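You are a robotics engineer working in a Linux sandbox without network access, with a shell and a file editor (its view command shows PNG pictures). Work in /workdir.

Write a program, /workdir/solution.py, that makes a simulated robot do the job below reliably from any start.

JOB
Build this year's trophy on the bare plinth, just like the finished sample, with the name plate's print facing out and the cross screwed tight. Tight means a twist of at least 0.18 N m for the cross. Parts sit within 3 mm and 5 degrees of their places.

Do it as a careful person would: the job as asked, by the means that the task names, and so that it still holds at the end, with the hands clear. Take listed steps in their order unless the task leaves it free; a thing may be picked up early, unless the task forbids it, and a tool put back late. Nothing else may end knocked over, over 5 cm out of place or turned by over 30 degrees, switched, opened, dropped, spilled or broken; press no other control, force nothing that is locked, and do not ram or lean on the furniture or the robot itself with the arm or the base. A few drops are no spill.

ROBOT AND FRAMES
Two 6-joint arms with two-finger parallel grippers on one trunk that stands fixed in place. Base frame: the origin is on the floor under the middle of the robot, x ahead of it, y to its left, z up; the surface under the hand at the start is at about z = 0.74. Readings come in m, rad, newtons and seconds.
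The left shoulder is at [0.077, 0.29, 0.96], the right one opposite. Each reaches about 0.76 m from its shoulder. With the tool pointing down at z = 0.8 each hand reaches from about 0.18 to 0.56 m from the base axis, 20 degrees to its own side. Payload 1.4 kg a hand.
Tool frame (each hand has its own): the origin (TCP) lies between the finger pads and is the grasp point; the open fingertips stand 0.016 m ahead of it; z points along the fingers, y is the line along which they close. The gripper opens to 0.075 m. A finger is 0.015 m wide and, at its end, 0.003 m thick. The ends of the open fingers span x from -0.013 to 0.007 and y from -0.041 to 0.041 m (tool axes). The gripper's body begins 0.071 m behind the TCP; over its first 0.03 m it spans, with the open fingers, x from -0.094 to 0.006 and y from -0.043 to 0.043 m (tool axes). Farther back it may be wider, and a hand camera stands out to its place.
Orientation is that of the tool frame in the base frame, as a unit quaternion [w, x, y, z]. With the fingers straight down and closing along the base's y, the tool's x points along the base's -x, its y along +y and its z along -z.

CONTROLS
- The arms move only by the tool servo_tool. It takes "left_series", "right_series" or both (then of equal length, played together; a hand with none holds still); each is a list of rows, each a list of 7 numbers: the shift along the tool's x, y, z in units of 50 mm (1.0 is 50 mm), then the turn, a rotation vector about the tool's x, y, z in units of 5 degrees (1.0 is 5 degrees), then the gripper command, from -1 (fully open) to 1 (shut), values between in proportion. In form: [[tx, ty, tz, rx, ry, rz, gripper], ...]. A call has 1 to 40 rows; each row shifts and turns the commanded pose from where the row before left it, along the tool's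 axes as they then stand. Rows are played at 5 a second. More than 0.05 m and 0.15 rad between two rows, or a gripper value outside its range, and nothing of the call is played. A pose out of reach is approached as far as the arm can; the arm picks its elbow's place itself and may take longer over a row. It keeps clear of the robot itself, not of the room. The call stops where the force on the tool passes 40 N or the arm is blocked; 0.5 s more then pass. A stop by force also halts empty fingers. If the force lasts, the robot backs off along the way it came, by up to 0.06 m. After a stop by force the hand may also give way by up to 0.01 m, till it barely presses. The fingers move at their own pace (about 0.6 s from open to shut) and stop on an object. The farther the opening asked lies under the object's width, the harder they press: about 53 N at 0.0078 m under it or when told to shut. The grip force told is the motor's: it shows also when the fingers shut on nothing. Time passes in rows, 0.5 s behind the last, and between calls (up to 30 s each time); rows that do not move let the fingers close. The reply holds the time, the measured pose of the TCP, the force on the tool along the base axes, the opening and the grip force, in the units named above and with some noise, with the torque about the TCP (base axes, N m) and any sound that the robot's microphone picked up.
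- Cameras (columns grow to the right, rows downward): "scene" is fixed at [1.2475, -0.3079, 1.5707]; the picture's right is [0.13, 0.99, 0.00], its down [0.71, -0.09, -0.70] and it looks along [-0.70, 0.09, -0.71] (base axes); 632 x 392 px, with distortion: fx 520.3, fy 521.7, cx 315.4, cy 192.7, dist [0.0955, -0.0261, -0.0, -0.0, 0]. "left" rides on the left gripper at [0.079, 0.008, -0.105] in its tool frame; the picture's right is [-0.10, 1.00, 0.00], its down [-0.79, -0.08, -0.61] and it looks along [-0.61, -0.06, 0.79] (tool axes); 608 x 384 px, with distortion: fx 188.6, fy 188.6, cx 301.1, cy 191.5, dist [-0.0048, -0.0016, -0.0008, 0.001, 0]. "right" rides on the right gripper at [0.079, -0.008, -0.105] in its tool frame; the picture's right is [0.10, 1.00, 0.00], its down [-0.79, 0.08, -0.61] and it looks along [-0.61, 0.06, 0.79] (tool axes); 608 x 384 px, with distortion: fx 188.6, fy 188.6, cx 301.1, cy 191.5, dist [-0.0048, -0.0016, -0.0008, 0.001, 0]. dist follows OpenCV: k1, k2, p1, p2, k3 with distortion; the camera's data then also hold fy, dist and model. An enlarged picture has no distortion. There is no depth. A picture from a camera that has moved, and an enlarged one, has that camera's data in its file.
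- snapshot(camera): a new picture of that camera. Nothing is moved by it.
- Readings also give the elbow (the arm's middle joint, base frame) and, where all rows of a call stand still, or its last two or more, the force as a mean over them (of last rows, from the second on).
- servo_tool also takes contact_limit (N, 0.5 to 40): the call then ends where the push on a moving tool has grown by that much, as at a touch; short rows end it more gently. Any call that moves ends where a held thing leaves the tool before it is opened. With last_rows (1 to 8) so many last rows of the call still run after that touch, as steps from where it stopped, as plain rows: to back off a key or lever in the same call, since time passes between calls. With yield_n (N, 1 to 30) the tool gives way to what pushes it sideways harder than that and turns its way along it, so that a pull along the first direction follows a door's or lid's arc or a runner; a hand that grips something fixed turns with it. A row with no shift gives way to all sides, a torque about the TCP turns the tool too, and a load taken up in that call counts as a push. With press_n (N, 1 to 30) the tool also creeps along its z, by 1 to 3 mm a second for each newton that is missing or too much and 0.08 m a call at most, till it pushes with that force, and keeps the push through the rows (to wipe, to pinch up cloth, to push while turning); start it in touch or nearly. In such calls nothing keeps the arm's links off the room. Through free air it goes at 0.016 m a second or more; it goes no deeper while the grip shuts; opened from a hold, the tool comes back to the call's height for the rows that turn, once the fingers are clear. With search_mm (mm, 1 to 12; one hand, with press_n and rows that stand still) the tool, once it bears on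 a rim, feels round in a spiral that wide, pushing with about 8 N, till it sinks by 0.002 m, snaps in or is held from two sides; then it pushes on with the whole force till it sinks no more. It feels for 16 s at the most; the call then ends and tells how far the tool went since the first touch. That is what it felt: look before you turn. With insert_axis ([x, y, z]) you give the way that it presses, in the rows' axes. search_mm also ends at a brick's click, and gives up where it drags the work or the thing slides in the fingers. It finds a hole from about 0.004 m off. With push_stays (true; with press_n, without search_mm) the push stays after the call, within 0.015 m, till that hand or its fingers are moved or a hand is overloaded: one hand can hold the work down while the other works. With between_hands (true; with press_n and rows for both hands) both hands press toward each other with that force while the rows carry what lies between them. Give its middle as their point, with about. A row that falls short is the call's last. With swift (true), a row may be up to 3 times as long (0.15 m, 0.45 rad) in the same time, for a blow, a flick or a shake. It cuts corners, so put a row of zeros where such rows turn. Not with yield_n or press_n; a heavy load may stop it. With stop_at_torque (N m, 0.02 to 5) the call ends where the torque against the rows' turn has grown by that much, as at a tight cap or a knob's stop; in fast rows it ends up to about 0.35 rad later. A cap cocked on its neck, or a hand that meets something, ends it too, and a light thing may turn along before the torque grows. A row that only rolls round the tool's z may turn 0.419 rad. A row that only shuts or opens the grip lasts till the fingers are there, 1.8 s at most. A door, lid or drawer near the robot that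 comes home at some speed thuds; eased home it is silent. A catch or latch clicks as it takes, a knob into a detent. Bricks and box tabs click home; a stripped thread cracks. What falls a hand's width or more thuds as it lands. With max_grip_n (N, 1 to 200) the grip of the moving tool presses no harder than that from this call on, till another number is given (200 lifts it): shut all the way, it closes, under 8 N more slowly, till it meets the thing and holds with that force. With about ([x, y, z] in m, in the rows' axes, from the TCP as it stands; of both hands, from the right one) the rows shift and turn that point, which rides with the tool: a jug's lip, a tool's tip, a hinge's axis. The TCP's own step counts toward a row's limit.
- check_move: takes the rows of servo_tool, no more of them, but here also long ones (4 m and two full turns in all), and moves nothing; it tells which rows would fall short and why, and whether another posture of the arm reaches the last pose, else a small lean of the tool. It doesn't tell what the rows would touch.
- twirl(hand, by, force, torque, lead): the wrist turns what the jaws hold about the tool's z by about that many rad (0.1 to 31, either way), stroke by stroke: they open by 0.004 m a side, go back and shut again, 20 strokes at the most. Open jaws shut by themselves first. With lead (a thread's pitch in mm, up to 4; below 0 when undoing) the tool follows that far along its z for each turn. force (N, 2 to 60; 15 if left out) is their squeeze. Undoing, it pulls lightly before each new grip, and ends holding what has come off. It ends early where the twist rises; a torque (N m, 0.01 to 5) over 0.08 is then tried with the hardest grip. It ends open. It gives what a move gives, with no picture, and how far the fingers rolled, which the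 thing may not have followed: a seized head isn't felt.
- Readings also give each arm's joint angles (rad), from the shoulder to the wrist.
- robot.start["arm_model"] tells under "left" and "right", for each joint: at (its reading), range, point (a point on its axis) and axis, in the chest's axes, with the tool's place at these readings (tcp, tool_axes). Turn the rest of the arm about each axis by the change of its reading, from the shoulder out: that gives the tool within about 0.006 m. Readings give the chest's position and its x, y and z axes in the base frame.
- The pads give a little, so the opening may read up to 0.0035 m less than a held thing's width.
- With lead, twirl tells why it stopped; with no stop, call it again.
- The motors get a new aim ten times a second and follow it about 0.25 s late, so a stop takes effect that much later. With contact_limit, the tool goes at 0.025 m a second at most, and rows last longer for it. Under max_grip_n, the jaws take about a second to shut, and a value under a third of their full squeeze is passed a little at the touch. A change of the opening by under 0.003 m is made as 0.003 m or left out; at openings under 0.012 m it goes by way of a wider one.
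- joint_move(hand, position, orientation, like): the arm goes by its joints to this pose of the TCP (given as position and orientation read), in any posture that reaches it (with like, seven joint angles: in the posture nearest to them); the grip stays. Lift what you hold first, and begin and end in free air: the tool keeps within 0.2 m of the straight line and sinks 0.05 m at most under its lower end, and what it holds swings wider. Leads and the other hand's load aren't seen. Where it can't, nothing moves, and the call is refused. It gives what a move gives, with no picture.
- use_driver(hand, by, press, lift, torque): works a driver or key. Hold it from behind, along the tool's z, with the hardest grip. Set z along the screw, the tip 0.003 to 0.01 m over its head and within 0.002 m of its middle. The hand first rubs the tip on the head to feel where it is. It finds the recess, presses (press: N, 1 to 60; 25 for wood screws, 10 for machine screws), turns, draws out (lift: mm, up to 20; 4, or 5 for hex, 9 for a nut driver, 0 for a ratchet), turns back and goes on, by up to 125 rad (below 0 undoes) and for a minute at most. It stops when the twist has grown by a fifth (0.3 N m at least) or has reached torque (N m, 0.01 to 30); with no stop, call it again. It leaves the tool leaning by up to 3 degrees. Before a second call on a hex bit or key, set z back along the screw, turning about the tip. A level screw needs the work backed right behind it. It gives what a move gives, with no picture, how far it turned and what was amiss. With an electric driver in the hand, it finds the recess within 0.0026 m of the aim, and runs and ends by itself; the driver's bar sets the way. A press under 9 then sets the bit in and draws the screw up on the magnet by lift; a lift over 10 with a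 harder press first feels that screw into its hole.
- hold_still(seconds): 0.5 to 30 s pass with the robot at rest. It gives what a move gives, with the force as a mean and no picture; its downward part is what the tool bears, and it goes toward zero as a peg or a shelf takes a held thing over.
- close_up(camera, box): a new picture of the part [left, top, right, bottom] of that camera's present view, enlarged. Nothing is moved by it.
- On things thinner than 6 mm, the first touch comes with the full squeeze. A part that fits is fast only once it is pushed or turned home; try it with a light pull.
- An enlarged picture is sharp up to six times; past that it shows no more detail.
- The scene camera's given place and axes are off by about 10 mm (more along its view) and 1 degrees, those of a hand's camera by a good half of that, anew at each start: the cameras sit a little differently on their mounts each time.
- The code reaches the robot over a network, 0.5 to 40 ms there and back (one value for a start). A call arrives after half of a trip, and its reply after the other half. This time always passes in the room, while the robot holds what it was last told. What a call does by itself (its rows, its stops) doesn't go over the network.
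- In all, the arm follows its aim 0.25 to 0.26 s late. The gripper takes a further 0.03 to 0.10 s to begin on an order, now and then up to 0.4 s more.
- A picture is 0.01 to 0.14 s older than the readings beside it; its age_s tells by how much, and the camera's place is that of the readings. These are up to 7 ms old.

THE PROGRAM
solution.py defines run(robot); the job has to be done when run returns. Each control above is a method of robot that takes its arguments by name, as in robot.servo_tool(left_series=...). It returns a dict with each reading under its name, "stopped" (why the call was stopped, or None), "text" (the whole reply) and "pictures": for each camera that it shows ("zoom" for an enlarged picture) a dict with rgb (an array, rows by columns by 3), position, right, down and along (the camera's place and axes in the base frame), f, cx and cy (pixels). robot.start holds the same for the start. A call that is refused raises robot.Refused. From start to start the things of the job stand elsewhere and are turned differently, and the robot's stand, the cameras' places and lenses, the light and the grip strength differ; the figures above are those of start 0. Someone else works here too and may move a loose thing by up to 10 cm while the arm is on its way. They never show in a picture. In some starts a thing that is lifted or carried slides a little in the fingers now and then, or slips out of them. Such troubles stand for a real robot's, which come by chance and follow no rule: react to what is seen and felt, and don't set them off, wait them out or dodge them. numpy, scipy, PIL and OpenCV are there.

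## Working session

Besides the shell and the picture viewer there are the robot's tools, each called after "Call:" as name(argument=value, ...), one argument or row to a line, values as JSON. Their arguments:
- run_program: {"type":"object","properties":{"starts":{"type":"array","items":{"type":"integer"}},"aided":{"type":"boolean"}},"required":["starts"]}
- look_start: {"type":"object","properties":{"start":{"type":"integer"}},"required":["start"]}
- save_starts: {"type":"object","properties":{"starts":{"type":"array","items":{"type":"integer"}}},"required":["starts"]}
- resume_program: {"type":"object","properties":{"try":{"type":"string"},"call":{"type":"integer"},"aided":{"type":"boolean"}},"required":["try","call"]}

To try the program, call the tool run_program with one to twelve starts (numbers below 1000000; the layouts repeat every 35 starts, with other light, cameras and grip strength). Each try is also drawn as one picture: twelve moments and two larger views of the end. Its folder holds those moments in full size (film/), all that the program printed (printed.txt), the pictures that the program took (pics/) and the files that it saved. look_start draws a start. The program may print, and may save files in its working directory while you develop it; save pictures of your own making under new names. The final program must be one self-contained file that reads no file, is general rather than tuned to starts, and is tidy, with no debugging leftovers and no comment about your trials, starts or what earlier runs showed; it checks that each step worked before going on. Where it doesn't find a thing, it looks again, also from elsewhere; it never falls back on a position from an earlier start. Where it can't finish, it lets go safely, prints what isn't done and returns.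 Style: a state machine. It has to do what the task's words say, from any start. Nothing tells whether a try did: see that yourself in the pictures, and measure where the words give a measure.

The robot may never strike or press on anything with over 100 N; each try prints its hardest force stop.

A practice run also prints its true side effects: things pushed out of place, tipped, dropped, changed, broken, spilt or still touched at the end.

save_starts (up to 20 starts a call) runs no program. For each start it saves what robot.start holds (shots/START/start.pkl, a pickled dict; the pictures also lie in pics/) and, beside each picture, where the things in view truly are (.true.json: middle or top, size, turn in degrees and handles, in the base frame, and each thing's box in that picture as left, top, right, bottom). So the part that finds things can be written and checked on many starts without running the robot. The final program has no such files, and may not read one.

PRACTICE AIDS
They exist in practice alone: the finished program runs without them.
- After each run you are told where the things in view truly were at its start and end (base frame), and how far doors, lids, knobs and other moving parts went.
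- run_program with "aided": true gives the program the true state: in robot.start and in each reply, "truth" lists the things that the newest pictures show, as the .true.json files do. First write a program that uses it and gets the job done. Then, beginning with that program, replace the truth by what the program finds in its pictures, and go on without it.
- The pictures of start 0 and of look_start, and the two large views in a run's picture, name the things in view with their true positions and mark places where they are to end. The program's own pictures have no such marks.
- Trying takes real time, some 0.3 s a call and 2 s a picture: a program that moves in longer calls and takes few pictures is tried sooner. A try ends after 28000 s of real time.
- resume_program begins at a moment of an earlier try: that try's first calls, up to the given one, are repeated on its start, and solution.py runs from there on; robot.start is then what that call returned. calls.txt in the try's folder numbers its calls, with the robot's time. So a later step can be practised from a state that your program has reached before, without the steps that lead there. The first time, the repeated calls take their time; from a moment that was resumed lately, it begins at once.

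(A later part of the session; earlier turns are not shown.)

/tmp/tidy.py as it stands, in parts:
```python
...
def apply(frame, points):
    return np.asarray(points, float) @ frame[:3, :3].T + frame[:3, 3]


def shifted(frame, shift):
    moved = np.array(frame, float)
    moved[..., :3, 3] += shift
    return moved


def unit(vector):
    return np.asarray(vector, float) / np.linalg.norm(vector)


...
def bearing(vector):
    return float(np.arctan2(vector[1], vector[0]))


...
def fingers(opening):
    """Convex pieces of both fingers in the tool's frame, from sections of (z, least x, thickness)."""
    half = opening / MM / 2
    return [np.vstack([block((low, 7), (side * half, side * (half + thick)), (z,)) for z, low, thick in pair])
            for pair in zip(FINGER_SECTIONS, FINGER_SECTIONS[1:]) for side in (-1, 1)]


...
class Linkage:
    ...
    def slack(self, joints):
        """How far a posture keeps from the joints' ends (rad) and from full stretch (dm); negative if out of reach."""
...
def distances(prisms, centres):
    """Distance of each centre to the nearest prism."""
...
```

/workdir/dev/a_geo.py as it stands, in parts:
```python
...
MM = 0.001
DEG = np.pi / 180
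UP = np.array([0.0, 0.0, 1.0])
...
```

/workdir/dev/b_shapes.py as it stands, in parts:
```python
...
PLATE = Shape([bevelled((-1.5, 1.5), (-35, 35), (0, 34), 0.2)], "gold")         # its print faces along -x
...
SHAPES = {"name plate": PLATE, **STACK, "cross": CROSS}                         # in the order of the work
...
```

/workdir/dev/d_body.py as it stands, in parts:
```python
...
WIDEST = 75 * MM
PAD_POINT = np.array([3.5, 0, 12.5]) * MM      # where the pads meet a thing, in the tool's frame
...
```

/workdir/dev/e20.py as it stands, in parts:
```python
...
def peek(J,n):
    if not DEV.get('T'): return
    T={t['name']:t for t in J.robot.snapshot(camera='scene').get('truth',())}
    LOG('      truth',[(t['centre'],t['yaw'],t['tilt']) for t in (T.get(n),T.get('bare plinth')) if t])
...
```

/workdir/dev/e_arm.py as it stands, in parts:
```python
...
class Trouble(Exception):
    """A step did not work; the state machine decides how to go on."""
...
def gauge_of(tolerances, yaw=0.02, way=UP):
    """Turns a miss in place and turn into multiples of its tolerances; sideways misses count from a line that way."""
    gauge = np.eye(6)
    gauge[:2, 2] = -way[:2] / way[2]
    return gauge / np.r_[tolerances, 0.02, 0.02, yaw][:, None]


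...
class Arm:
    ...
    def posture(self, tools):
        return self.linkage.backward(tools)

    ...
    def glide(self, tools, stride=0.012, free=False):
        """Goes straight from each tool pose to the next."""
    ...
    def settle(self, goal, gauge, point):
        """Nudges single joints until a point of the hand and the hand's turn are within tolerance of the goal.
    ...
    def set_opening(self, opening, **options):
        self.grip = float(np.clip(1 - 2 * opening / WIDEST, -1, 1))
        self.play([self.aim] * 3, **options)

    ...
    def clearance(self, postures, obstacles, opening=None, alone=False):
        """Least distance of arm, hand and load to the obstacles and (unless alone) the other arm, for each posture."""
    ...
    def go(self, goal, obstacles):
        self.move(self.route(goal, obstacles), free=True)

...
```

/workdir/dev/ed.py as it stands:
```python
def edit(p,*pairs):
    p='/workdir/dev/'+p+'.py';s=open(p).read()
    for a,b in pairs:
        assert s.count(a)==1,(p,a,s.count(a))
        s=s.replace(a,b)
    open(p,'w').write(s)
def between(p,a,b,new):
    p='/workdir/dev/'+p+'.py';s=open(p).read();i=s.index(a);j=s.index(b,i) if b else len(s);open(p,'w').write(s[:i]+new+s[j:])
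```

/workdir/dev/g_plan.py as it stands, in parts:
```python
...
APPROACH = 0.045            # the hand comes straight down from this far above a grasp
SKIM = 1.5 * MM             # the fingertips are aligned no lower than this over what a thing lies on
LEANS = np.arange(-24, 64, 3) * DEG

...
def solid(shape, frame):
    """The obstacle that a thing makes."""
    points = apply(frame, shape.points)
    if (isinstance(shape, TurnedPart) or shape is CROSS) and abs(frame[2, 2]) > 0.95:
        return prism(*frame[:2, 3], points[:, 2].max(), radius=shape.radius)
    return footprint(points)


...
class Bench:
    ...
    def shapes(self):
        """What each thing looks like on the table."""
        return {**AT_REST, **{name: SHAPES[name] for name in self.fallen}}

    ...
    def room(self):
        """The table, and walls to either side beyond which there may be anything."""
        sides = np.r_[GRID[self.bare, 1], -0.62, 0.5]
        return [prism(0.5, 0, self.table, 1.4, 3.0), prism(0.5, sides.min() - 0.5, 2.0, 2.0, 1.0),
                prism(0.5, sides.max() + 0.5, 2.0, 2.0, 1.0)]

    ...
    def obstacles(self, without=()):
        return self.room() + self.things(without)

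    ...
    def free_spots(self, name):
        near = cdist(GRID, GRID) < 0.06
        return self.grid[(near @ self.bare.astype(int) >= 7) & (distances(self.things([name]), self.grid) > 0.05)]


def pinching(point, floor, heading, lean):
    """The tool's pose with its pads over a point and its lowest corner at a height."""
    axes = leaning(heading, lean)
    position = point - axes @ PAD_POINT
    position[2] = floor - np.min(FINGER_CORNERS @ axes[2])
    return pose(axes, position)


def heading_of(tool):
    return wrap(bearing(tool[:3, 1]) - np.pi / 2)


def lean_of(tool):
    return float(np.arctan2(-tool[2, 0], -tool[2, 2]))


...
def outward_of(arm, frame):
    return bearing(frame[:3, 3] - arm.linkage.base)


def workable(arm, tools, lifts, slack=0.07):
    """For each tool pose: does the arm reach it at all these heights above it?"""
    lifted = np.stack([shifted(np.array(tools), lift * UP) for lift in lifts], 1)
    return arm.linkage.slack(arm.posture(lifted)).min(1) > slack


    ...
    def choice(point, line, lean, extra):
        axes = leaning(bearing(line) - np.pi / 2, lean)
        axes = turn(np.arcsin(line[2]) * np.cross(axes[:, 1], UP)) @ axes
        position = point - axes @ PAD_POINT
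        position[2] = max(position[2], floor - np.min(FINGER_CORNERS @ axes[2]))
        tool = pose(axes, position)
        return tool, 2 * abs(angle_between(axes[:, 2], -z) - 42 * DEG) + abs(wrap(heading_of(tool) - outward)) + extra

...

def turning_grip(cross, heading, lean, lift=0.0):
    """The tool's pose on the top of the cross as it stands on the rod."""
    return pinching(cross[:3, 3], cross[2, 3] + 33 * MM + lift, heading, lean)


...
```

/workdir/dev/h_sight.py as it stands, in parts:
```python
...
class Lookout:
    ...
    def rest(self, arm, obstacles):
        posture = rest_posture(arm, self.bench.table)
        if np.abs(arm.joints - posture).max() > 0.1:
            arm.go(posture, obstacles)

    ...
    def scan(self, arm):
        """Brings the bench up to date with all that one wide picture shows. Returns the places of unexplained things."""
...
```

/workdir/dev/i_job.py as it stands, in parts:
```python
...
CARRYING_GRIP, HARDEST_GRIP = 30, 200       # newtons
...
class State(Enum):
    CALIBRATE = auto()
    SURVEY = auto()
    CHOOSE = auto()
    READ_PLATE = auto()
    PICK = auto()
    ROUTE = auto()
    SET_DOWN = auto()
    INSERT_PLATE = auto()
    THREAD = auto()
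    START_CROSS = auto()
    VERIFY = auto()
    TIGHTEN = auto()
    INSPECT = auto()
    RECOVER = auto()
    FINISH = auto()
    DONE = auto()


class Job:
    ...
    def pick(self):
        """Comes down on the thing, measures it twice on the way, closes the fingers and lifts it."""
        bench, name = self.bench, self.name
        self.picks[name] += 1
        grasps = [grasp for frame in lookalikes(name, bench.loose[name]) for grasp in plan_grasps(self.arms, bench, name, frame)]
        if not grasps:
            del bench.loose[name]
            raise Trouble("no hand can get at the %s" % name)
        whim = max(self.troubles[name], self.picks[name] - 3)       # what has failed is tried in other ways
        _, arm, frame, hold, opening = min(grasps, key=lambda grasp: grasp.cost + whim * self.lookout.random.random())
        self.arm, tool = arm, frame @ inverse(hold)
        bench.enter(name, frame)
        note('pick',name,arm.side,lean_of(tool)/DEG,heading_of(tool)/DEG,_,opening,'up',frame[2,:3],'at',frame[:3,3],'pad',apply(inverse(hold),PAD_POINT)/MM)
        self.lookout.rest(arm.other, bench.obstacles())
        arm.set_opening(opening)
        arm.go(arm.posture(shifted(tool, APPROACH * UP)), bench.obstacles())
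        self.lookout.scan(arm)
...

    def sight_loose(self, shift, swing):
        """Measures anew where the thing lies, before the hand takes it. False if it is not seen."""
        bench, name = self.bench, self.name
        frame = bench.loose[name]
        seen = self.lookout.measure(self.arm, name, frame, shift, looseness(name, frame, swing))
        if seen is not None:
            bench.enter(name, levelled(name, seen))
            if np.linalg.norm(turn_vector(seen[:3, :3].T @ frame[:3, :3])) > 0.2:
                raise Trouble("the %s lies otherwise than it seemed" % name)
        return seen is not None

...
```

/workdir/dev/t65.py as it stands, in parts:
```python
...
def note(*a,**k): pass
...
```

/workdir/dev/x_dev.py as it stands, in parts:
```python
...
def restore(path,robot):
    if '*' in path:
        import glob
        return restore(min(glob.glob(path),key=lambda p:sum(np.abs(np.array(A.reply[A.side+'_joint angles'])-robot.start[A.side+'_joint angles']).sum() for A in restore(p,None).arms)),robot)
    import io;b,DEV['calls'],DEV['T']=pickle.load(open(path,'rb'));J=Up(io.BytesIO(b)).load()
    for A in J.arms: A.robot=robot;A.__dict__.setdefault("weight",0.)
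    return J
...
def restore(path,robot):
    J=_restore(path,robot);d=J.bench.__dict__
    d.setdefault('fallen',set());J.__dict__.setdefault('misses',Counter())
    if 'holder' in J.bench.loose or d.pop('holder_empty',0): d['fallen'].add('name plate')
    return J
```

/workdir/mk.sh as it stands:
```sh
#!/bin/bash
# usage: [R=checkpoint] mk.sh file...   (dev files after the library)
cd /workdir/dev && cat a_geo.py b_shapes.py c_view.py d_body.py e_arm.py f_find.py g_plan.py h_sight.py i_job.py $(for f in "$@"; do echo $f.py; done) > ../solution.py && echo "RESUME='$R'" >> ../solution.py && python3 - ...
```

```bash
cd /workdir && cat dev/d_body.py dev/x_dev.py dev/e20.py dev/e28.py dev/t74.py dev/ck.py; ls runs | tail -5; ls runs/052_start221 | head -40
```

```text
# ---------------------------------------------------------------- the arms' geometry

MOVING = [0, 1, 3, 4, 5, 6]                    # the third of the seven listed joints is rigid
STRAIGHT = np.array([0, 0, np.pi / 2, 0, np.pi / 2, 0])      # upper arm upright, forearm and tool ahead
WIDEST = 75 * MM
PAD_POINT = np.array([3.5, 0, 12.5]) * MM      # where the pads meet a thing, in the tool's frame
FINGER_CORNERS = block((7, -5), (0,), (16,))   # the first is the lowest point of a finger that leans ahead


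def spin(axis, angles):
    """Rotation matrices about one axis, for an array of angles."""
    skew = np.cross(np.eye(3), axis)
    return np.eye(3) + np.sin(angles)[..., None, None] * skew + (1 - np.cos(angles))[..., None, None] * (skew @ skew)


class Linkage:
    """Forward and inverse kinematics of one arm."""

    def __init__(self, model, chest):
        self.stand = np.eye(4)          # how the arm's mount lies off its place
        self.zero = np.array(model["at"])[MOVING]
        self.limits = np.array(model["range"])[MOVING]
        self.points = np.array(model["point"])[MOVING] + chest
        self.axes = np.array([unit(axis) for axis in np.array(model["axis"])[MOVING]])
        self.tool = pose(Rotation.from_matrix(np.array(model["tool_axes"]).T).as_matrix(), model["tcp"] + chest)
        self.tool, self.points, self.axes = self.chain(STRAIGHT)
        self.zero = STRAIGHT
        self.base = self.points[0]
        self.wrist = np.array([self.points[4, 0], self.points[5, 1], self.points[5, 2]])
        self.wrist_in_tool = apply(inverse(self.tool), self.wrist)

    def chain(self, joints):
        """Tool pose, joint points and joint axes for one posture or an array of them."""
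        joints = np.asarray(joints, float)
        rotation = np.broadcast_to(self.stand[:3, :3], joints.shape[:-1] + (3, 3))
        shift = np.broadcast_to(self.stand[:3, 3], joints.shape[:-1] + (3,))
        points, axes = [], []
        for index, (point, axis) in enumerate(zip(self.points, self.axes)):
            points.append(rotation @ point + shift)
            axes.append(rotation @ axis)
            rotation = rotation @ spin(axis, joints[..., index] - self.zero[index])
            shift = points[-1] - rotation @ point
        tool = np.zeros(joints.shape[:-1] + (4, 4))
        tool[..., :3, :] = rotation @ self.tool[:3]
        tool[..., :3, 3] += shift
        tool[..., 3, 3] = 1
        return tool, np.stack(points, -2), np.stack(axes, -2)

    def forward(self, joints):
        return self.chain(joints)[0]

    def jacobian(self, joints, point=None):
        """Shift of a point of the hand (the TCP by default) and turn of the hand, per turn of each joint."""
        tool, points, axes = self.chain(joints)
        return np.vstack([np.cross(axes, (tool[:3, 3] if point is None else point) - points).T, axes.T])

    def backward(self, tools):
        """The elbow-up posture for one tool pose or an array of them; NaN where the arm is too short."""
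        tools = inverse(self.stand) @ tools
        rotation = tools[..., :3, :3]
        wrist = rotation @ self.wrist_in_tool + tools[..., :3, 3] - self.base
        swing = np.arctan2(wrist[..., 1], wrist[..., 0])
        local = spin(UP, -swing) @ rotation
        yaw = np.arcsin(np.clip(local[..., 1, 2], -1, 1))
        pitch = np.arctan2(-local[..., 2, 2], local[..., 0, 2])
        roll = np.arctan2(-local[..., 1, 0], local[..., 1, 1])
        shoulder, upper, fore = (v[0] + 1j * v[2] for v in np.diff(self.points[:4], axis=0))
        target = (np.hypot(wrist[..., 0], wrist[..., 1]) + 1j * wrist[..., 2] - shoulder
                  - (self.wrist[0] - self.points[3, 0]) * np.exp(-1j * pitch))
        cosine = (np.abs(target) ** 2 + abs(upper) ** 2 - abs(fore) ** 2) / (2 * np.abs(target) * abs(upper))
        rise = np.angle(target) + np.arccos(np.where(np.abs(cosine) < 0.995, cosine, np.nan))
        first = np.angle(upper) - rise
        second = np.angle(fore) - np.angle(target - abs(upper) * np.exp(1j * rise))
        turns = np.stack([swing, first, second - first, pitch - second, yaw, -roll], -1)
        return STRAIGHT + turns * np.sign(self.axes[np.arange(6), [2, 1, 1, 1, 2, 0]])

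    def weight_torques(self, joints, load=None):
        """Roughly the torque about each joint of the arm's own weight, or else of a load between the pads."""
        tool, points, axes = self.chain(joints)
        lumps = ((10.3, points[..., 2, :], 2), (13.7, points[..., 3, :], 3), (5.4, tool[..., :3, 3], 4))
        if load is not None:
            lumps = ((load, tool[..., :3, :] @ np.r_[PAD_POINT, 1], 6),)
        return sum(np.sum(axes * np.cross(place[..., None, :] - points, -weight * UP), -1) * (np.arange(6) < borne_by)
                   for weight, place, borne_by in lumps)

    def slack(self, joints):
        """How far a posture keeps from the joints' ends (rad) and from full stretch (dm); negative if out of reach."""
        margins = np.minimum(joints - self.limits[:, 0], self.limits[:, 1] - joints) - [0, 0, 0, 0, 0.3, 0]
        upper, fore = np.diff(self.points[1:4], axis=0)
        bend = angle_between(upper, fore) + joints[..., 2] - STRAIGHT[2]
        stretch = 10 * (np.linalg.norm(upper) + np.linalg.norm(fore)) * (0.995 - np.cos(bend / 2))
        return np.nan_to_num(np.minimum(margins.min(-1), stretch), nan=-1.0)


def hand_spheres(opening):
    """Spheres (tool x, y, z and radius) that fill the fingers, the gripper's body and its camera."""
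    spheres = []
    for side in (-1, 1):
        for x, z in ((5, 14), (-4, 14), (4, 3), (-12, 3), (3, -12), (-22, -10), (0, -28), (-20, -28), (-36, -26),
                     (-3, -48), (-26, -48), (-52, -48), (-2, -64), (-30, -64), (-60, -64), (-86, -64)):
            radius = np.interp(z, (-64, 14), (11, 2))
            spheres.append((x, side * (opening / MM / 2 + np.interp(z, (-64, 14), (20, 2))), z, radius))
    spheres += [(x, y, -79, 16) for x in (-8, -32, -58, -82) for y in (-30, 0, 30)]
    spheres += [(-44, 0, z, 32) for z in (-115, -145, -175)] + [(-82, 0, -103, 16)]
    spheres += [(x, 0, -124, 9) for x in (0, 15, 30, 45, 60)] + [(88, y, -124, 17) for y in (-7, 7)]
    return np.array(spheres) * MM


def arm_spheres(linkage, joints, opening, load=None):
    """Centres (one set for each posture) and radii of spheres that fill the hand, its load and the arm."""
    tool, points, axes = linkage.chain(np.atleast_2d(joints))
    local = hand_spheres(opening) if load is None else np.vstack([hand_spheres(opening), load])
    centres = [local[:, :3] @ tool[:, :3, :3].swapaxes(1, 2) + tool[:, None, :3, 3]]
    outward = axes[:, 4] * np.sign(linkage.axes[4, 2])
    centres.append(np.stack([points[:, 4] + 0.022 * outward, points[:, 3] + 0.02 * outward], 1))
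    for start, end, shares in ((3, 2, (0.2, 0.4, 0.6, 0.8, 1.0)), (2, 1, (0.3, 0.55))):
        centres.append(np.stack([points[:, start] + s * (points[:, end] - points[:, start]) for s in shares], 1))
    return np.concatenate(centres, 1), np.r_[local[:, 3], 0.052, 0.056, np.full(7, 0.05)]


def prism(x, y, top, length=0.0, width=0.0, yaw=0.0, radius=0.0):
    """An upright obstacle: a box, a cylinder or a box with round corners."""
    return np.array([x, y, top, length / 2, width / 2, yaw, radius])


def distances(prisms, centres):
    """Distance of each centre to the nearest prism."""
    x, y, top, half_length, half_width, yaw, radius = np.asarray(prisms).T
    dx, dy = centres[..., 0, None] - x, centres[..., 1, None] - y
    along = np.abs(dx * np.cos(yaw) + dy * np.sin(yaw)) - half_length
    across = np.abs(dy * np.cos(yaw) - dx * np.sin(yaw)) - half_width
    side = np.hypot(np.maximum(along, 0), np.maximum(across, 0)) + np.minimum(np.maximum(along, across), 0) - radius
    above = centres[..., 2, None] - top
    return (np.hypot(np.maximum(side, 0), np.maximum(above, 0)) + np.minimum(np.maximum(side, above), 0)).min(-1)


import pickle,os,time,traceback
np.set_printoptions(precision=2,suppress=True,linewidth=200)
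DEV=dict(calls=0,shots=[],t0=time.time())
def LOG(*a):
    if 'solution' in globals().get('__file__','solution'): print(*a,file=open('log.txt','a'))
    else: print(*a)
class Counted:
    def __init__(s,r): s.r=r;s.start=r.start;s.Refused=r.Refused
    def __getattr__(s,n):
        def f(**k):
            if n=='servo_tool' and DEV.get('slip') is not None:
                key=DEV['slip'][0]+'_series';R=k.get(key,())
                if len(R)>=8:
                    i=int(DEV['slip'][1]*(len(R)-4))
                    for r in R[i:i+3]: r[6]=max(-1,1-2*(DEV['slip'][2]+.008)/WIDEST)
                    LOG('   DROP at row %d of %d'%(i,len(R)));DEV['slip']=None
            DEV['calls']+=1;x=getattr(s.r,n)(**k)
            if x.get('stopped') or 'sound' in x['text'].lower(): print('   !',DEV['calls'],x.get('stopped'),[l for l in x['text'].split('\n') if 'sound' in l.lower()])
            for t in x.get('truth',()): DEV.setdefault('T',{})[t['name']]=t
            return x
        return f
    def __reduce__(s): return (int,())
def note(*a,shot=None,**k):
    if shot:
        A,p=shot;DEV['shots'].append(dict(pic={k:v for k,v in p.items() if k!='rgb'},jpg=cv2.imencode('.png',p['rgb'])[1],side=A.side,links=A.links,camera=A.camera,mount=A.mount,w=A.opening,call=DEV['calls'],colour=A.table_colour,fits=[],notes=[]));return
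    text=' '.join('%.2f'%x if isinstance(x,float) else str(x) for x in a)
    if k and DEV['shots']: DEV['shots'][-1]['fits']+=list(k.values());DEV['shots'][-1]['notes'].append(text)
    if a: LOG('%d[%d]'%(DEV['calls'],len(DEV['shots'])-1),text)
def checkpoint(J,label):
    for A in J.arms: A.reply={k:v for k,v in A.reply.items() if k!='pictures'}
    pickle.dump((J.__dict__ and flat(J),DEV['calls'],DEV.get('T')),open('ck_%04d_%s.pkl'%(DEV['calls'],label.replace(' ','_')),'wb'))
class Pk(pickle.Pickler):
    def persistent_id(s,o): return o.__name__ if isinstance(o,type) and globals().get(o.__name__) is o and o.__module__==__name__ else None
class Up(pickle.Unpickler):
    def persistent_load(s,n): return globals()[n]
def flat(J):
    import io;b=io.BytesIO();Pk(b).dump(J);return b.getvalue()
def restore(path,robot):
    if '*' in path:
        import glob
        return restore(min(glob.glob(path),key=lambda p:sum(np.abs(np.array(A.reply[A.side+'_joint angles'])-robot.start[A.side+'_joint angles']).sum() for A in restore(p,None).arms)),robot)
    import io;b,DEV['calls'],DEV['T']=pickle.load(open(path,'rb'));J=Up(io.BytesIO(b)).load()
    for A in J.arms: A.robot=robot;A.__dict__.setdefault("weight",0.)
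    return J
def run(robot):
    robot=Counted(robot);DEV['T']={t['name']:t for t in robot.start.get('truth',())}
    try: main(robot)
    except Exception: traceback.print_exc()
    pickle.dump(DEV['shots'],open('shots.pkl','wb'));pickle.dump(DEV.get('nudges'),open('nudges.pkl','wb'));print('real time %.0f'%(time.time()-DEV['t0']))
def weigh(A,name):
    if not WEIGH: return
    A.ease();q=A.joints;r=[]
    for s in (1,-1,1,-1,1,-1):
        A.follow([q+s*np.array([0,0,.012,.02,0,0])],.01);A.play([A.aim]*2);r.append(A.aim-A.motors-SAG)
    A.move([q]);g=-A.linkage.weight_torques(q,1.)/STIFFNESS
    print('   weigh',name,'model %.2f'%A.weight,'J3,J4:',(np.mean(r,0)/g)[2:4])
WEIGH=False
_restore=restore
def restore(path,robot):
    J=_restore(path,robot);d=J.bench.__dict__
    d.setdefault('fallen',set());J.__dict__.setdefault('misses',Counter())
    if 'holder' in J.bench.loose or d.pop('holder_empty',0): d['fallen'].add('name plate')
    return J
STOP_AFTER=9
def peek(J,n):
    if not DEV.get('T'): return
    T={t['name']:t for t in J.robot.snapshot(camera='scene').get('truth',())}
    LOG('      truth',[(t['centre'],t['yaw'],t['tilt']) for t in (T.get(n),T.get('bare plinth')) if t])
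def main(robot):
    if RESUME: J=restore(RESUME,robot);J.robot=robot
    else: J=Job(robot)
    J.run()
STOP_AFTER=6
def peek(J,n):
    T={t['name']:t for t in J.robot.snapshot(camera='scene').get('truth',())}
    LOG('      truth',[(t['centre'],t['yaw'],t['tilt']) for t in (T.get(n),) if t])
_choose=Job.choose
Job.choose=lambda J: State.DONE if 'name plate' in J.bench.built else _choose(J)
def main(robot):
    if RESUME: J=restore(RESUME,robot);J.robot=robot;J.run();return
    J=Job(robot);J.calibrate();B=J.bench;L=J.lookout;L.survey(list(SHAPES));rng=np.random.default_rng(int(B.plinth[0,3]*1e7))
    n=J.name='name plate';J.pick();A=J.arm;J.check_hold();p0=J.held[:3,3]
    u=rng.random()
    if u<.6:
        A.glide([shifted(A.tool,rng.uniform((-.008,-.008,-.02),(.008,.008,.03)))],.004)
        A.set_opening(J.width+.016);A.set_opening(0);J.state=State.ROUTE
    else:
        DEV['slip']=A.side,rng.uniform(.1,.7),J.width;L.rest(A.other,B.obstacles());J.state=State.INSERT_PLATE
    J.run();print('picks',J.picks[n],'calls',DEV['calls'],B.built)
from ck import *
def show(J,name):
    b=J.bench;t=time.time();b.enter(name,b.loose[name])
    G=sorted([g for f in lookalikes(name,b.loose[name]) for g in plan_grasps(J.arms,b,name,f)],key=lambda g:g.cost)
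    print(len(G),'%.1fs'%(time.time()-t),[(g.arm.side,round(g.cost,1),round(lean_of(g.frame@inverse(g.hold))/DEG),round(heading_of(g.frame@inverse(g.hold))/DEG),g.opening,(apply(inverse(g.hold),PAD_POINT)/MM).round()) for g in G[:2]])
for f in sorted(glob.glob('runs/052_start221/ck_*PICK*')+glob.glob('runs/052_start215/ck_0119*PICK*')): print(f[5:30],end=' ');show(restore(f,None),'name plate')
for f in sorted(glob.glob('runs/052_start244/ck_*PICK_round*')): print(f[5:30],end=' ');show(restore(f,None),'round foot')
import sys,glob,time
sys.path[:0]=['/workdir','/workdir/dev']
for f in 'a_geo b_shapes c_view d_body e_arm f_find g_plan h_sight i_job x_truth x_dev'.split(): exec(compile(open('/workdir/dev/%s.py'%f).read(),f,'exec'),globals())
def ck(run,call):
    return restore(sorted(glob.glob('/workdir/runs/%s/ck_%04d*'%(run,call)),key=os.path.getmtime)[-1],None)
def shots(run):
    S=pickle.load(open('/workdir/runs/%s/shots.pkl'%run,'rb'));return S
def view_of(s):
    return View(dict(s['pic'],rgb=cv2.imdecode(s['jpg'],1)),s['camera'],s['colour'])
052_start225
052_start241
052_start242
052_start243
052_start244
calls.txt
ck_0000_CALIBRATE_None.pkl
ck_0055_SURVEY_None.pkl
ck_0105_CHOOSE_None.pkl
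ck_0105_PICK_name_plate.pkl
ck_0130_ROUTE_name_plate.pkl
ck_0131_INSERT_PLATE_name_plate.pkl
ck_0132_RECOVER_name_plate.pkl
ck_0139_CHOOSE_name_plate.pkl
ck_0148_READ_PLATE_name_plate.pkl
ck_0153_PICK_name_plate.pkl
ck_0153_RECOVER_name_plate.pkl
ck_0159_CHOOSE_name_plate.pkl
ck_0167_READ_PLATE_name_plate.pkl
ck_0172_PICK_name_plate.pkl
ck_0172_RECOVER_name_plate.pkl
ck_0178_CHOOSE_name_plate.pkl
ck_0187_READ_PLATE_name_plate.pkl
ck_0192_PICK_name_plate.pkl
ck_0192_RECOVER_name_plate.pkl
ck_0198_CHOOSE_name_plate.pkl
ck_0214_READ_PLATE_name_plate.pkl
ck_0219_PICK_name_plate.pkl
ck_0219_RECOVER_name_plate.pkl
ck_0225_CHOOSE_name_plate.pkl
ck_0234_READ_PLATE_name_plate.pkl
ck_0239_PICK_name_plate.pkl
ck_0239_RECOVER_name_plate.pkl
ck_0245_CHOOSE_name_plate.pkl
ck_0254_READ_PLATE_name_plate.pkl
ck_0259_PICK_name_plate.pkl
ck_0259_RECOVER_name_plate.pkl
ck_0265_CHOOSE_name_plate.pkl
ck_0274_READ_PLATE_name_plate.pkl
ck_0284_RECOVER_name_plate.pkl
ck_0290_CHOOSE_name_plate.pkl
ck_0299_READ_PLATE_name_plate.pkl
ck_0304_PICK_name_plate.pkl
ck_0304_RECOVER_name_plate.pkl
ck_0310_CHOOSE_name_plate.pkl
```

```bash
cd /workdir && cat dev/ed.py && cat > dev/t75.py <<'EOF'
from ed import edit
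edit('g_plan',('''def turning_grip(cross''','''def plan_drag(arms, bench, name, frame):
    """An arm, the pose of its shut fingers on top of a thing, and the shift that draws the thing out to free table."""
    shape, things, best = SHAPES[name], bench.things([name]), []
    top = apply(frame, shape.middle) + UP / np.max(np.abs(frame[2, :3]) / (shape.corners.max(0) - shape.middle))
    shares = np.linspace(0, 1, 6)[:, None]
    for shift in sorted((bench.free_spots(name) - top) * (1, 1, 0), key=np.linalg.norm)[:25]:
        scrape = -distances(things, apply(frame, shape.points) + shares[..., None] * shift).min(1).clip(None, 0).sum()
        for arm in arms:
            tools = [pinching(top, top[2], outward_of(arm, frame) + aside, lean)
                     for aside in np.arange(-60, 61, 30) * DEG for lean in np.arange(0, 46, 15) * DEG]
            for tool in tools:
                path = np.array([shifted(tool, each) for each in shares * shift])
                if workable(arm, path, (-DRAG_DEPTH, APPROACH), 0.03).all():
                    gap = arm.clearance(arm.posture(path), things + bench.room()[1:], 0.0, alone=True).min()
                    best += [(np.linalg.norm(shift) + 5 * scrape - 3 * min(gap, 0.015), arm, tool, shift)] * int(gap > 0.003)
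    if not best:
        raise Trouble("no hand can get at the %s" % name)
    return min(best, key=lambda choice: choice[0])[1:]


def turning_grip(cross'''),
('LEANS = np','DRAG_DEPTH = 12 * MM        # a hand that aims this far into a thing bears on it with a few newtons\nLEANS = np'))
edit('i_job',('''    ROUTE = auto()''','''    DRAG = auto()
    ROUTE = auto()'''),
('''        if not grasps:
            del bench.loose[name]
            raise Trouble("no hand can get at the %s" % name)
''','''        if self.picks[name] % 2 == 0 and (not grasps or self.picks[name] > 6) and bench.shapes[name] is SHAPES[name]:
            return State.DRAG
        if not grasps:
            del bench.loose[name]
            raise Trouble("no hand can get at the %s" % name)
'''),
('''    def sight_loose(self''','''    def drag(self):
        """Draws a thing that is hard to get at out into the open, under the tips of the shut fingers."""
        bench, name = self.bench, self.name
        frame = bench.loose[name]
        arm, tool, shift = plan_drag(self.arms, bench, name, frame)
        note('drag',arm.side,lean_of(tool)/DEG,heading_of(tool)/DEG,shift/MM)
        self.arm = arm
        self.lookout.rest(arm.other, bench.obstacles())
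        arm.set_opening(WIDEST)
        arm.go(arm.posture(shifted(tool, APPROACH * UP)), bench.obstacles())
        self.sight_loose(0.012, 0.06)
        tool = shifted(tool, (bench.loose.pop(name) - frame)[:3, 3])
        bench.fallen.add(name)
        bench.last_seen[name] = shifted(frame, shift)
        arm.set_opening(0, max_grip_n=CARRYING_GRIP)
        peek(self,name)
        arm.glide([shifted(tool, each) for each in (-DRAG_DEPTH * UP, shift - DRAG_DEPTH * UP, shift + APPROACH * UP)], 0.008)
        peek(self,name)
        arm.set_opening(WIDEST)
        self.lookout.scan(arm)
        return State.CHOOSE

    def sight_loose(self'''))
EOF
cd dev && python3 t75.py && cd .. && cat > dev/t76.py <<'EOF'
from ck import *
for f in sorted(glob.glob('runs/052_start221/ck_*PICK*'))[1:6]:
    J=restore(f,None);b=J.bench;n='name plate';t=time.time();fr=b.loose[n]
    try:
        arm,tool,shift=plan_drag(J.arms,b,n,fr);print(f[-30:],fr[:3,3],fr[2,:3],arm.side,lean_of(tool)/DEG,heading_of(tool)/DEG,shift,'%.1fs'%(time.time()-t))
    except Trouble as e: print(e)
print(b.plinth[:3,3],b.sample[:3,3],bearing(b.sample[:3,0])/DEG)
EOF
OMP_NUM_THREADS=1 python3 dev/t76.py
```

```text
def edit(p,*pairs):
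    p='/workdir/dev/'+p+'.py';s=open(p).read()
    for a,b in pairs:
        assert s.count(a)==1,(p,a,s.count(a))
        s=s.replace(a,b)
    open(p,'w').write(s)
def between(p,a,b,new):
    p='/workdir/dev/'+p+'.py';s=open(p).read();i=s.index(a);j=s.index(b,i) if b else len(s);open(p,'w').write(s[:i]+new+s[j:])
21/ck_0153_PICK_name_plate.pkl [0.52 0.   0.76] [ 0.9  -0.41 -0.14] right 45.0 62.98210063448525 [ 0.05 -0.06 -0.  ] 0.5s
21/ck_0172_PICK_name_plate.pkl [0.52 0.   0.75] [ 0.9  -0.42 -0.13] right 45.0 62.9768133399991 [ 0.05 -0.06 -0.  ] 0.6s
21/ck_0192_PICK_name_plate.pkl [0.52 0.   0.75] [ 0.9  -0.42 -0.13] right 45.0 62.93263440121134 [ 0.05 -0.06 -0.  ] 0.7s
21/ck_0219_PICK_name_plate.pkl [0.52 0.   0.76] [ 0.9  -0.41 -0.14] right 45.0 62.986914119412944 [ 0.05 -0.06 -0.  ] 0.5s
21/ck_0239_PICK_name_plate.pkl [0.52 0.   0.76] [ 0.9  -0.41 -0.14] right 45.0 63.04127117597944 [ 0.05 -0.06 -0.  ] 0.5s
[ 0.44 -0.01  0.77] [0.6  0.1  0.77] 0.4187619076818377
```

```bash
cd /workdir && R=/workdir/runs/052_start221/ck_0153_PICK_name_plate.pkl ./mk.sh x_truth x_dev e28 && cat l.sh
```

```text
cat /workdir/runs/$1/log.txt 2>/dev/null | sed 's/  */ /g' | grep -v '^$' | cut -c1-${2:-200}
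```

Call:
resume_program(
  try="052_start221",
  call=153,
  aided=true,
)

```text
start 221: the program ran to its end; ended at 586 s after 204 calls; force stops 0; side effects: none; picture: runs/053_start221/film.png
truly, at the start (base frame, m): round foot middle [0.327, -0.362, 0.747], turned -27.0 degrees; large ring middle [0.269, -0.05, 0.745], turned -39.0 degrees; cone middle [0.32, 0.311, 0.753], turned 82.0 degrees; medium ring middle [0.39, -0.219, 0.745], turned -175.0 degrees; stem middle [0.43, -0.268, 0.757], turned -101.0 degrees; small ring middle [0.478, 0.237, 0.745], turned 58.0 degrees; collar middle [0.493, -0.126, 0.747], turned -8.0 degrees; neck middle [0.361, -0.147, 0.747], turned -91.0 degrees; crown middle [0.341, 0.119, 0.756], turned -96.0 degrees; name plate middle [0.625, -0.181, 0.76], turned -125.0 degrees; cross middle [0.313, -0.267, 0.748], turned -160.0 degrees; bare plinth middle [0.42, -0.01, 0.84], turned -90.0 degrees; plate holder middle [0.625, -0.181, 0.746], turned -125.0 degrees; finished trophy middle [0.576, 0.102, 0.857], turned -89.0 degrees
truly, at the end (base frame, m): round foot middle [0.327, -0.362, 0.747], turned -27.0 degrees; large ring middle [0.269, -0.05, 0.745], turned -39.0 degrees; cone middle [0.32, 0.311, 0.753], turned 82.0 degrees; medium ring middle [0.39, -0.219, 0.745], turned -175.0 degrees; stem middle [0.43, -0.268, 0.757], turned -101.0 degrees; small ring middle [0.478, 0.237, 0.745], turned 58.0 degrees; collar middle [0.493, -0.126, 0.747], turned -8.0 degrees; neck middle [0.361, -0.147, 0.747], turned -91.0 degrees; crown middle [0.341, 0.119, 0.756], turned -96.0 degrees; name plate middle [0.519, 0.018, 0.757], turned 158.0 degrees; cross middle [0.313, -0.267, 0.748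], turned -160.0 degrees; bare plinth middle [0.42, -0.01, 0.84], turned -90.0 degrees; finished trophy middle [0.576, 0.102, 0.857], turned -89.0 degrees; plate holder middle [0.623, -0.182, 0.746], turned -125.0 degrees; sample sign middle [0.653, 0.28, 0.76], turned -90.0 degrees
Trouble in PICK: no hand can get at the name plate
Trouble in PICK: no hand can get at the name plate
Trouble in PICK: no hand can get at the name plate
Trouble in PICK: no hand can get at the name plate
Trouble in PICK: no hand can get at the name plate
Trouble in PICK: no hand can get at the name plate
real time 350
```

```bash
cd /workdir; sh l.sh 053_start221 220 | grep -v "survey\|clutter" | head -90
```

```text
153[-1] == PICK name plate
153[-1] == DRAG name plate
153[-1] drag right 45.00 62.98 [ 51.55 -56.59 -0. ]
157[0] measure name plate 1.00 0.79 [ 1. -2.3 -1.5 2.2 -6.4 -3.5]
157[0] print 985.44 1.00 0.00 0.00 1.0
 truth [([0.514, 0.02, 0.758], 159.0, 98)]
 truth [([0.515, 0.019, 0.758], 159.0, 98)]
165[2] fallen name plate 1.90 [1.62, 1.9, 1.06, 1.24, 1.31, 0.77, 0.61, 1.13, 1.0, 1.03, 0.46, 0.46] [0.52 0. 0.76] [-0.91 0.4 -0.15]
165[2] == CHOOSE name plate
165[2] == READ_PLATE name plate
170[3] measure name plate 0.99 0.95 [-0.9 -1.6 -0.2 1.4 -8.6 0.1]
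170[3] print 1447.15 -1.00 0.00 0.00 1.0
170[3] == PICK name plate
170[3] TROUBLE no hand can get at the name plate
170[3] == RECOVER name plate
 truth [([0.515, 0.019, 0.758], 159.0, 98)]
177[3] == CHOOSE name plate
185[5] fallen name plate 1.55 [1.27, 1.41, 1.55, 1.16, 1.09, 1.19, 0.8, 0.85, 0.97, 0.63, 0.57, 0.56] [ 0.52 -0. 0.75] [-0.91 0.41 0. ]
186[6] identify [('round foot', 0.21)]
186[6] == READ_PLATE name plate
191[7] measure name plate 0.99 0.97 [ -4.6 1.8 2.1 -0. 153.2 -16. ]
191[7] print 1519.60 -1.00 0.00 0.00 1.0
191[7] == PICK name plate
191[7] == DRAG name plate
191[7] drag right 45.00 62.87 [ 49.94 -56.11 -0. ]
195[8] measure name plate 0.98 0.83 [ 0. -2.2 -1.9 3.8 -5.9 -0.9]
195[8] print 1030.02 1.00 0.00 0.00 1.0
 truth [([0.515, 0.019, 0.758], 159.0, 98)]
 truth [([0.516, 0.019, 0.757], 158.0, 98)]
203[10] fallen name plate 1.90 [1.66, 1.9, 1.05, 1.27, 1.26, 1.04, 0.59, 1.0, 1.12, 1.05, 0.44, 0.44] [0.52 0. 0.76] [-0.91 0.39 -0.14]
203[10] == CHOOSE name plate
203[10] == READ_PLATE name plate
208[11] measure name plate 1.00 0.99 [-2.3 -0.9 1.4 -4.4 63.5 4.2]
208[11] print 1337.76 -1.00 0.00 0.00 1.0
208[11] == PICK name plate
208[11] TROUBLE no hand can get at the name plate
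208[11] == RECOVER name plate
 truth [([0.516, 0.019, 0.757], 158.0, 98)]
215[11] == CHOOSE name plate
223[13] fallen name plate 1.88 [1.88, 1.59, 1.36, 1.37, 1.48, 1.32, 1.32, 1.28, 1.22, 1.33, 1.6, 1.25] [ 0.53 -0. 0.76] [-0.91 0.4 -0.13]
223[13] == READ_PLATE name plate
228[14] measure name plate 0.99 0.97 [ 1.4 -0.8 0.8 7. -6.4 -4. ]
228[14] print 1824.77 -1.00 0.00 0.00 1.0
228[14] == PICK name plate
228[14] == DRAG name plate
228[14] drag right 45.00 62.70 [ 48.13 -55.43 -0. ]
232[15] measure name plate 0.99 0.85 [ 1.8 -3.9 -2.2 -5.1 -13.9 -8.5]
232[15] print 1041.69 1.00 0.00 0.00 1.0
 truth [([0.516, 0.019, 0.757], 158.0, 98)]
 truth [([0.516, 0.019, 0.758], 158.0, 90)]
240[17] fallen name plate 1.91 [1.91, 1.91, 1.02, 1.18, 1.05, 0.98, 0.59, 0.59, 0.56, 0.99] [ 0.52 -0. 0.75] [-0.89 0.46 -0. ]
240[17] == CHOOSE name plate
240[17] == READ_PLATE name plate
245[18] measure name plate 0.98 0.97 [-0.8 0.1 0.8 -0.2 -6.3 2.1]
245[18] print 1630.24 -1.00 0.00 0.00 1.0
245[18] == PICK name plate
245[18] TROUBLE no hand can get at the name plate
245[18] == RECOVER name plate
 truth [([0.516, 0.019, 0.758], 158.0, 90)]
252[18] == CHOOSE name plate
260[20] fallen name plate 1.70 [1.7, 1.68, 1.47, 1.3, 1.26, 1.26, 1.28, 1.13, 1.22, 1.16, 1.29, 1.11] [ 0.52 -0. 0.76] [-0.87 0.49 -0.06]
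260[20] == READ_PLATE name plate
265[21] measure name plate 0.99 0.99 [ 0.5 -1.2 0.5 25.4 -22. -17.8]
265[21] print 1524.54 -1.00 0.00 0.00 1.0
265[21] == PICK name plate
265[21] == DRAG name plate
265[21] drag right 45.00 62.81 [ 48.74 -55.66 -0. ]
269[22] measure name plate 0.99 0.92 [-1.9 -1.5 -1.8 4. 62.2 -6.4]
269[22] print 1283.69 1.00 0.00 0.00 1.0
 truth [([0.516, 0.019, 0.758], 158.0, 90)]
 truth [([0.517, 0.018, 0.757], 157.0, 90)]
277[24] fallen name plate 1.91 [1.91, 1.91, 1.02, 1.17, 1.05, 0.94, 0.6, 0.6, 0.59, 0.98] [ 0.52 -0. 0.75] [-0.89 0.46 -0. ]
277[24] == CHOOSE name plate
277[24] == READ_PLATE name plate
282[25] measure name plate 1.00 0.99 [-1.7 -0.4 2.3 -6.8 58.7 9.1]
282[25] print 1351.19 -1.00 0.00 0.00 1.0
282[25] == PICK name plate
282[25] TROUBLE no hand can get at the name plate
282[25] == RECOVER name plate
 truth [([0.517, 0.018, 0.757], 157.0, 90)]
289[25] == CHOOSE name plate
297[27] fallen name plate 1.66 [1.64, 1.66, 1.23, 0.55, 0.48, 0.41, 0.45, 0.46, 0.45, 0.41, 0.41, 0.44] [ 0.52 -0. 0.75] [-0.89 0.46 -0. ]
298[28] identify [('round foot', 0.23)]
298[28] == READ_PLATE name plate
303[29] measure name plate 1.00 0.99 [-1.5 0.4 1.9 1.8 59.2 -5.5]
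303[29] print 1330.43 -1.00 0.00 0.00 1.0
303[29] == PICK name plate
303[29] == DRAG name plate
303[29] drag right 45.00 62.81 [ 48.3 -55.71 -0. ]
307[30] measure name plate 0.98 0.91 [-0.5 -1.5 -2.2 13.2 62.3 6. ]
```

View /workdir/runs/053_start221/film.png

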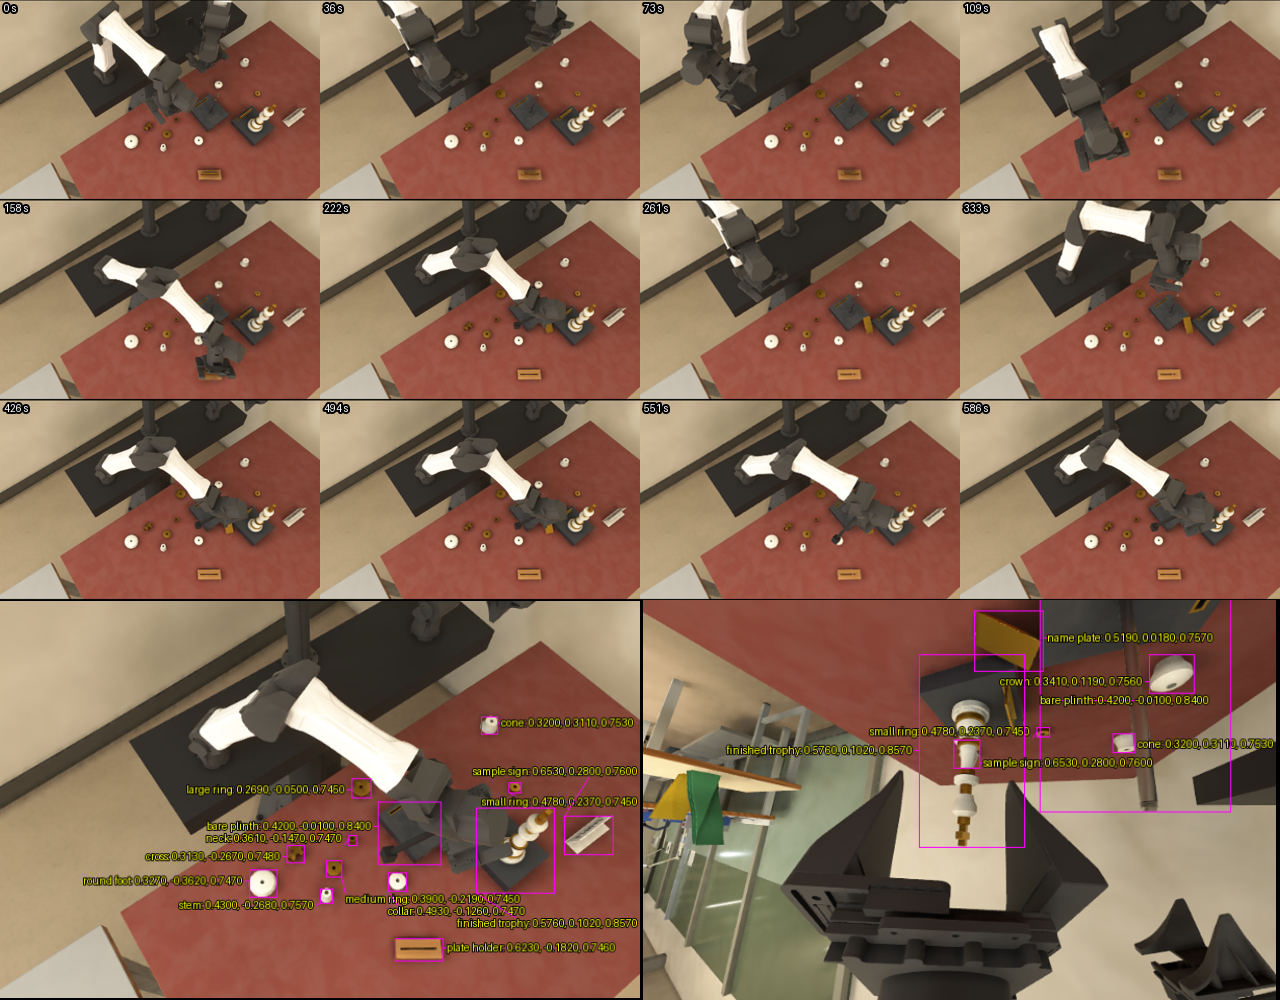

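```bash
cd /workdir && sed -n 155,166p runs/053_start221/calls.txt | cut -c1-400; ls runs/053_start221/film runs/053_start221/pics | head -30
```

```text
155 217.3 s servo_tool
156 218.0 s joint_move
157 218.0 s close_up
158 221.7 s servo_tool
159 221.7 s snapshot
160 227.8 s servo_tool
161 228.5 s servo_tool
162 228.6 s snapshot
163 230.1 s servo_tool
164 230.1 s close_up
165 230.2 s close_up
166 237.1 s servo_tool
runs/053_start221/film:
00_0s.png
01_36s.png
02_73s.png
03_109s.png
04_158s.png
05_222s.png
06_261s.png
07_333s.png
08_426s.png
09_494s.png
10_551s.png
11_586s.png

runs/053_start221/pics:
182_zoom.json
182_zoom.png
187_zoom.json
187_zoom.png
189_scene.json
189_scene.png
192_scene.json
192_scene.png
194_zoom.json
194_zoom.png
195_zoom.json
195_zoom.png
201_zoom.json
201_zoom.png
202_scene.json
```

```bash
cd /workdir && cat > dev/t75.py <<'EOF'
from ed import edit,between
between('g_plan','def plan_drag(','def turning_grip(','''def plan_sweep(arms, bench, name, frame):
    """An arm, the pose of its shut fingers behind a thing, and the shift with which they push it out to free table."""
    shape, things, choices = SHAPES[name], bench.things([name]) + bench.room()[1:], []
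    points, middle, shares = apply(frame, shape.points), apply(frame, shape.middle), np.linspace(0, 1, 6)[:, None]
    for shift in sorted((bench.free_spots(name) - middle) * (1, 1, 0), key=np.linalg.norm)[:40]:
        scrape = -distances(things, points + shares[..., None] * shift).min(1).clip(None, 0).sum()
        for arm in arms:
            tools = np.array([pinching(middle - behind * unit(shift), points[:, 2].min(), outward_of(arm, frame) + aside, lean)
                              for behind in np.arange(15, 61, 5) * MM for aside in np.arange(-80, 81, 20) * DEG for lean in LEANS[4::5]])
            paths = np.stack([shifted(tools, each) for each in [APPROACH * UP, shift + APPROACH * UP, *(shares * shift)]])
            postures = arm.posture(paths)
            keep = arm.linkage.slack(postures).min(0) > 0.03
            if keep.any():
                gaps = np.min([arm.clearance(each, things, 0.0, alone=True) for each in postures[:, keep]], 0)
                gaps = np.minimum(gaps, arm.clearance(postures[2, keep], [solid(shape, frame)], 0.0, alone=True))
                lead = np.linalg.norm((tools[keep] @ np.r_[PAD_POINT, 1])[:, :2] - middle[:2], axis=1)
                costs = np.linalg.norm(shift) + 5 * scrape + lead - 6 * np.minimum(gaps, 0.008)
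                choices += [(cost, arm, tool, shift) for cost, tool, gap in zip(costs, tools[keep], gaps) if gap > 0.002]
    if not choices:
        raise Trouble("no hand can get at the %s" % name)
    return min(choices, key=lambda choice: choice[0])[1:]


''')
edit('g_plan',('DRAG_DEPTH = 12 * MM        # a hand that aims this far into a thing bears on it with a few newtons\n',''))
edit('i_job',('    DRAG = auto()','    SWEEP = auto()'),('State.DRAG','State.SWEEP'))
between('i_job','    def drag(self)','    def sight_loose(','''    def sweep(self):
        """Pushes a thing that is hard to get at out into the open, with the tips of the shut fingers."""
        bench, name = self.bench, self.name
        frame = bench.loose[name]
        arm, tool, shift = plan_sweep(self.arms, bench, name, frame)
        note('sweep',arm.side,lean_of(tool)/DEG,heading_of(tool)/DEG,shift/MM,(apply(tool,PAD_POINT)-apply(frame,SHAPES[name].middle))/MM)
        self.arm = arm
        self.lookout.rest(arm.other, bench.obstacles())
        arm.set_opening(0, max_grip_n=CARRYING_GRIP)
        arm.go(arm.posture(shifted(tool, APPROACH * UP)), bench.obstacles())
        self.sight_loose(0.012, 0.06)
        tool = shifted(tool, (bench.loose.pop(name) - frame)[:3, 3])
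        bench.fallen.add(name)
        bench.last_seen[name] = shifted(frame, shift)
        arm.glide([shifted(tool, 0.02 * UP)])
        arm.settle(shifted(tool, 0.02 * UP), gauge_of((0.002, 0.002, 0.002), 0.05), PAD_POINT)
        peek(self,name)
        arm.glide([shifted(tool, each) for each in (-SKIM * UP, shift - SKIM * UP, shift + APPROACH * UP)], 0.006)
        peek(self,name)
        arm.set_opening(WIDEST)
        self.lookout.scan(arm)
        return State.CHOOSE

''')
EOF
cd dev && python3 t75.py && cd .. && cat > dev/t76.py <<'EOF'
from ck import *
for f in sorted(glob.glob('runs/052_start221/ck_*PICK*'))[1:4]:
    J=restore(f,None);b=J.bench;n='name plate';t=time.time();fr=b.loose[n]
    try:
        arm,tool,shift=plan_sweep(J.arms,b,n,fr);print(f[-30:],fr[:3,3],fr[2,:3],arm.side,lean_of(tool)/DEG,heading_of(tool)/DEG,shift,(apply(tool,PAD_POINT)-apply(fr,PLATE.middle))/MM,'%.1fs'%(time.time()-t))
    except Trouble as e: print(e)
print(b.plinth[:3,3],b.sample[:3,3],bearing(b.sample[:3,0])/DEG)
EOF
OMP_NUM_THREADS=1 python3 dev/t76.py
```

```text
21/ck_0153_PICK_name_plate.pkl [0.52 0.   0.76] [ 0.9  -0.41 -0.14] left 33.0 -32.879419851672964 [-0.11  0.26 -0.  ] [ 22.84 -55.48 -13.02] 16.6s
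21/ck_0172_PICK_name_plate.pkl [0.52 0.   0.75] [ 0.9  -0.42 -0.13] left 33.0 -32.839629857451946 [-0.11  0.26 -0.  ] [ 22.92 -55.45 -13.23] 13.1s
21/ck_0192_PICK_name_plate.pkl [0.52 0.   0.75] [ 0.9  -0.42 -0.13] left 33.0 -32.83817663348828 [-0.11  0.26 -0.  ] [ 22.98 -55.43 -13.12] 16.2s
[ 0.44 -0.01  0.77] [0.6  0.1  0.77] 0.4187619076818377
```

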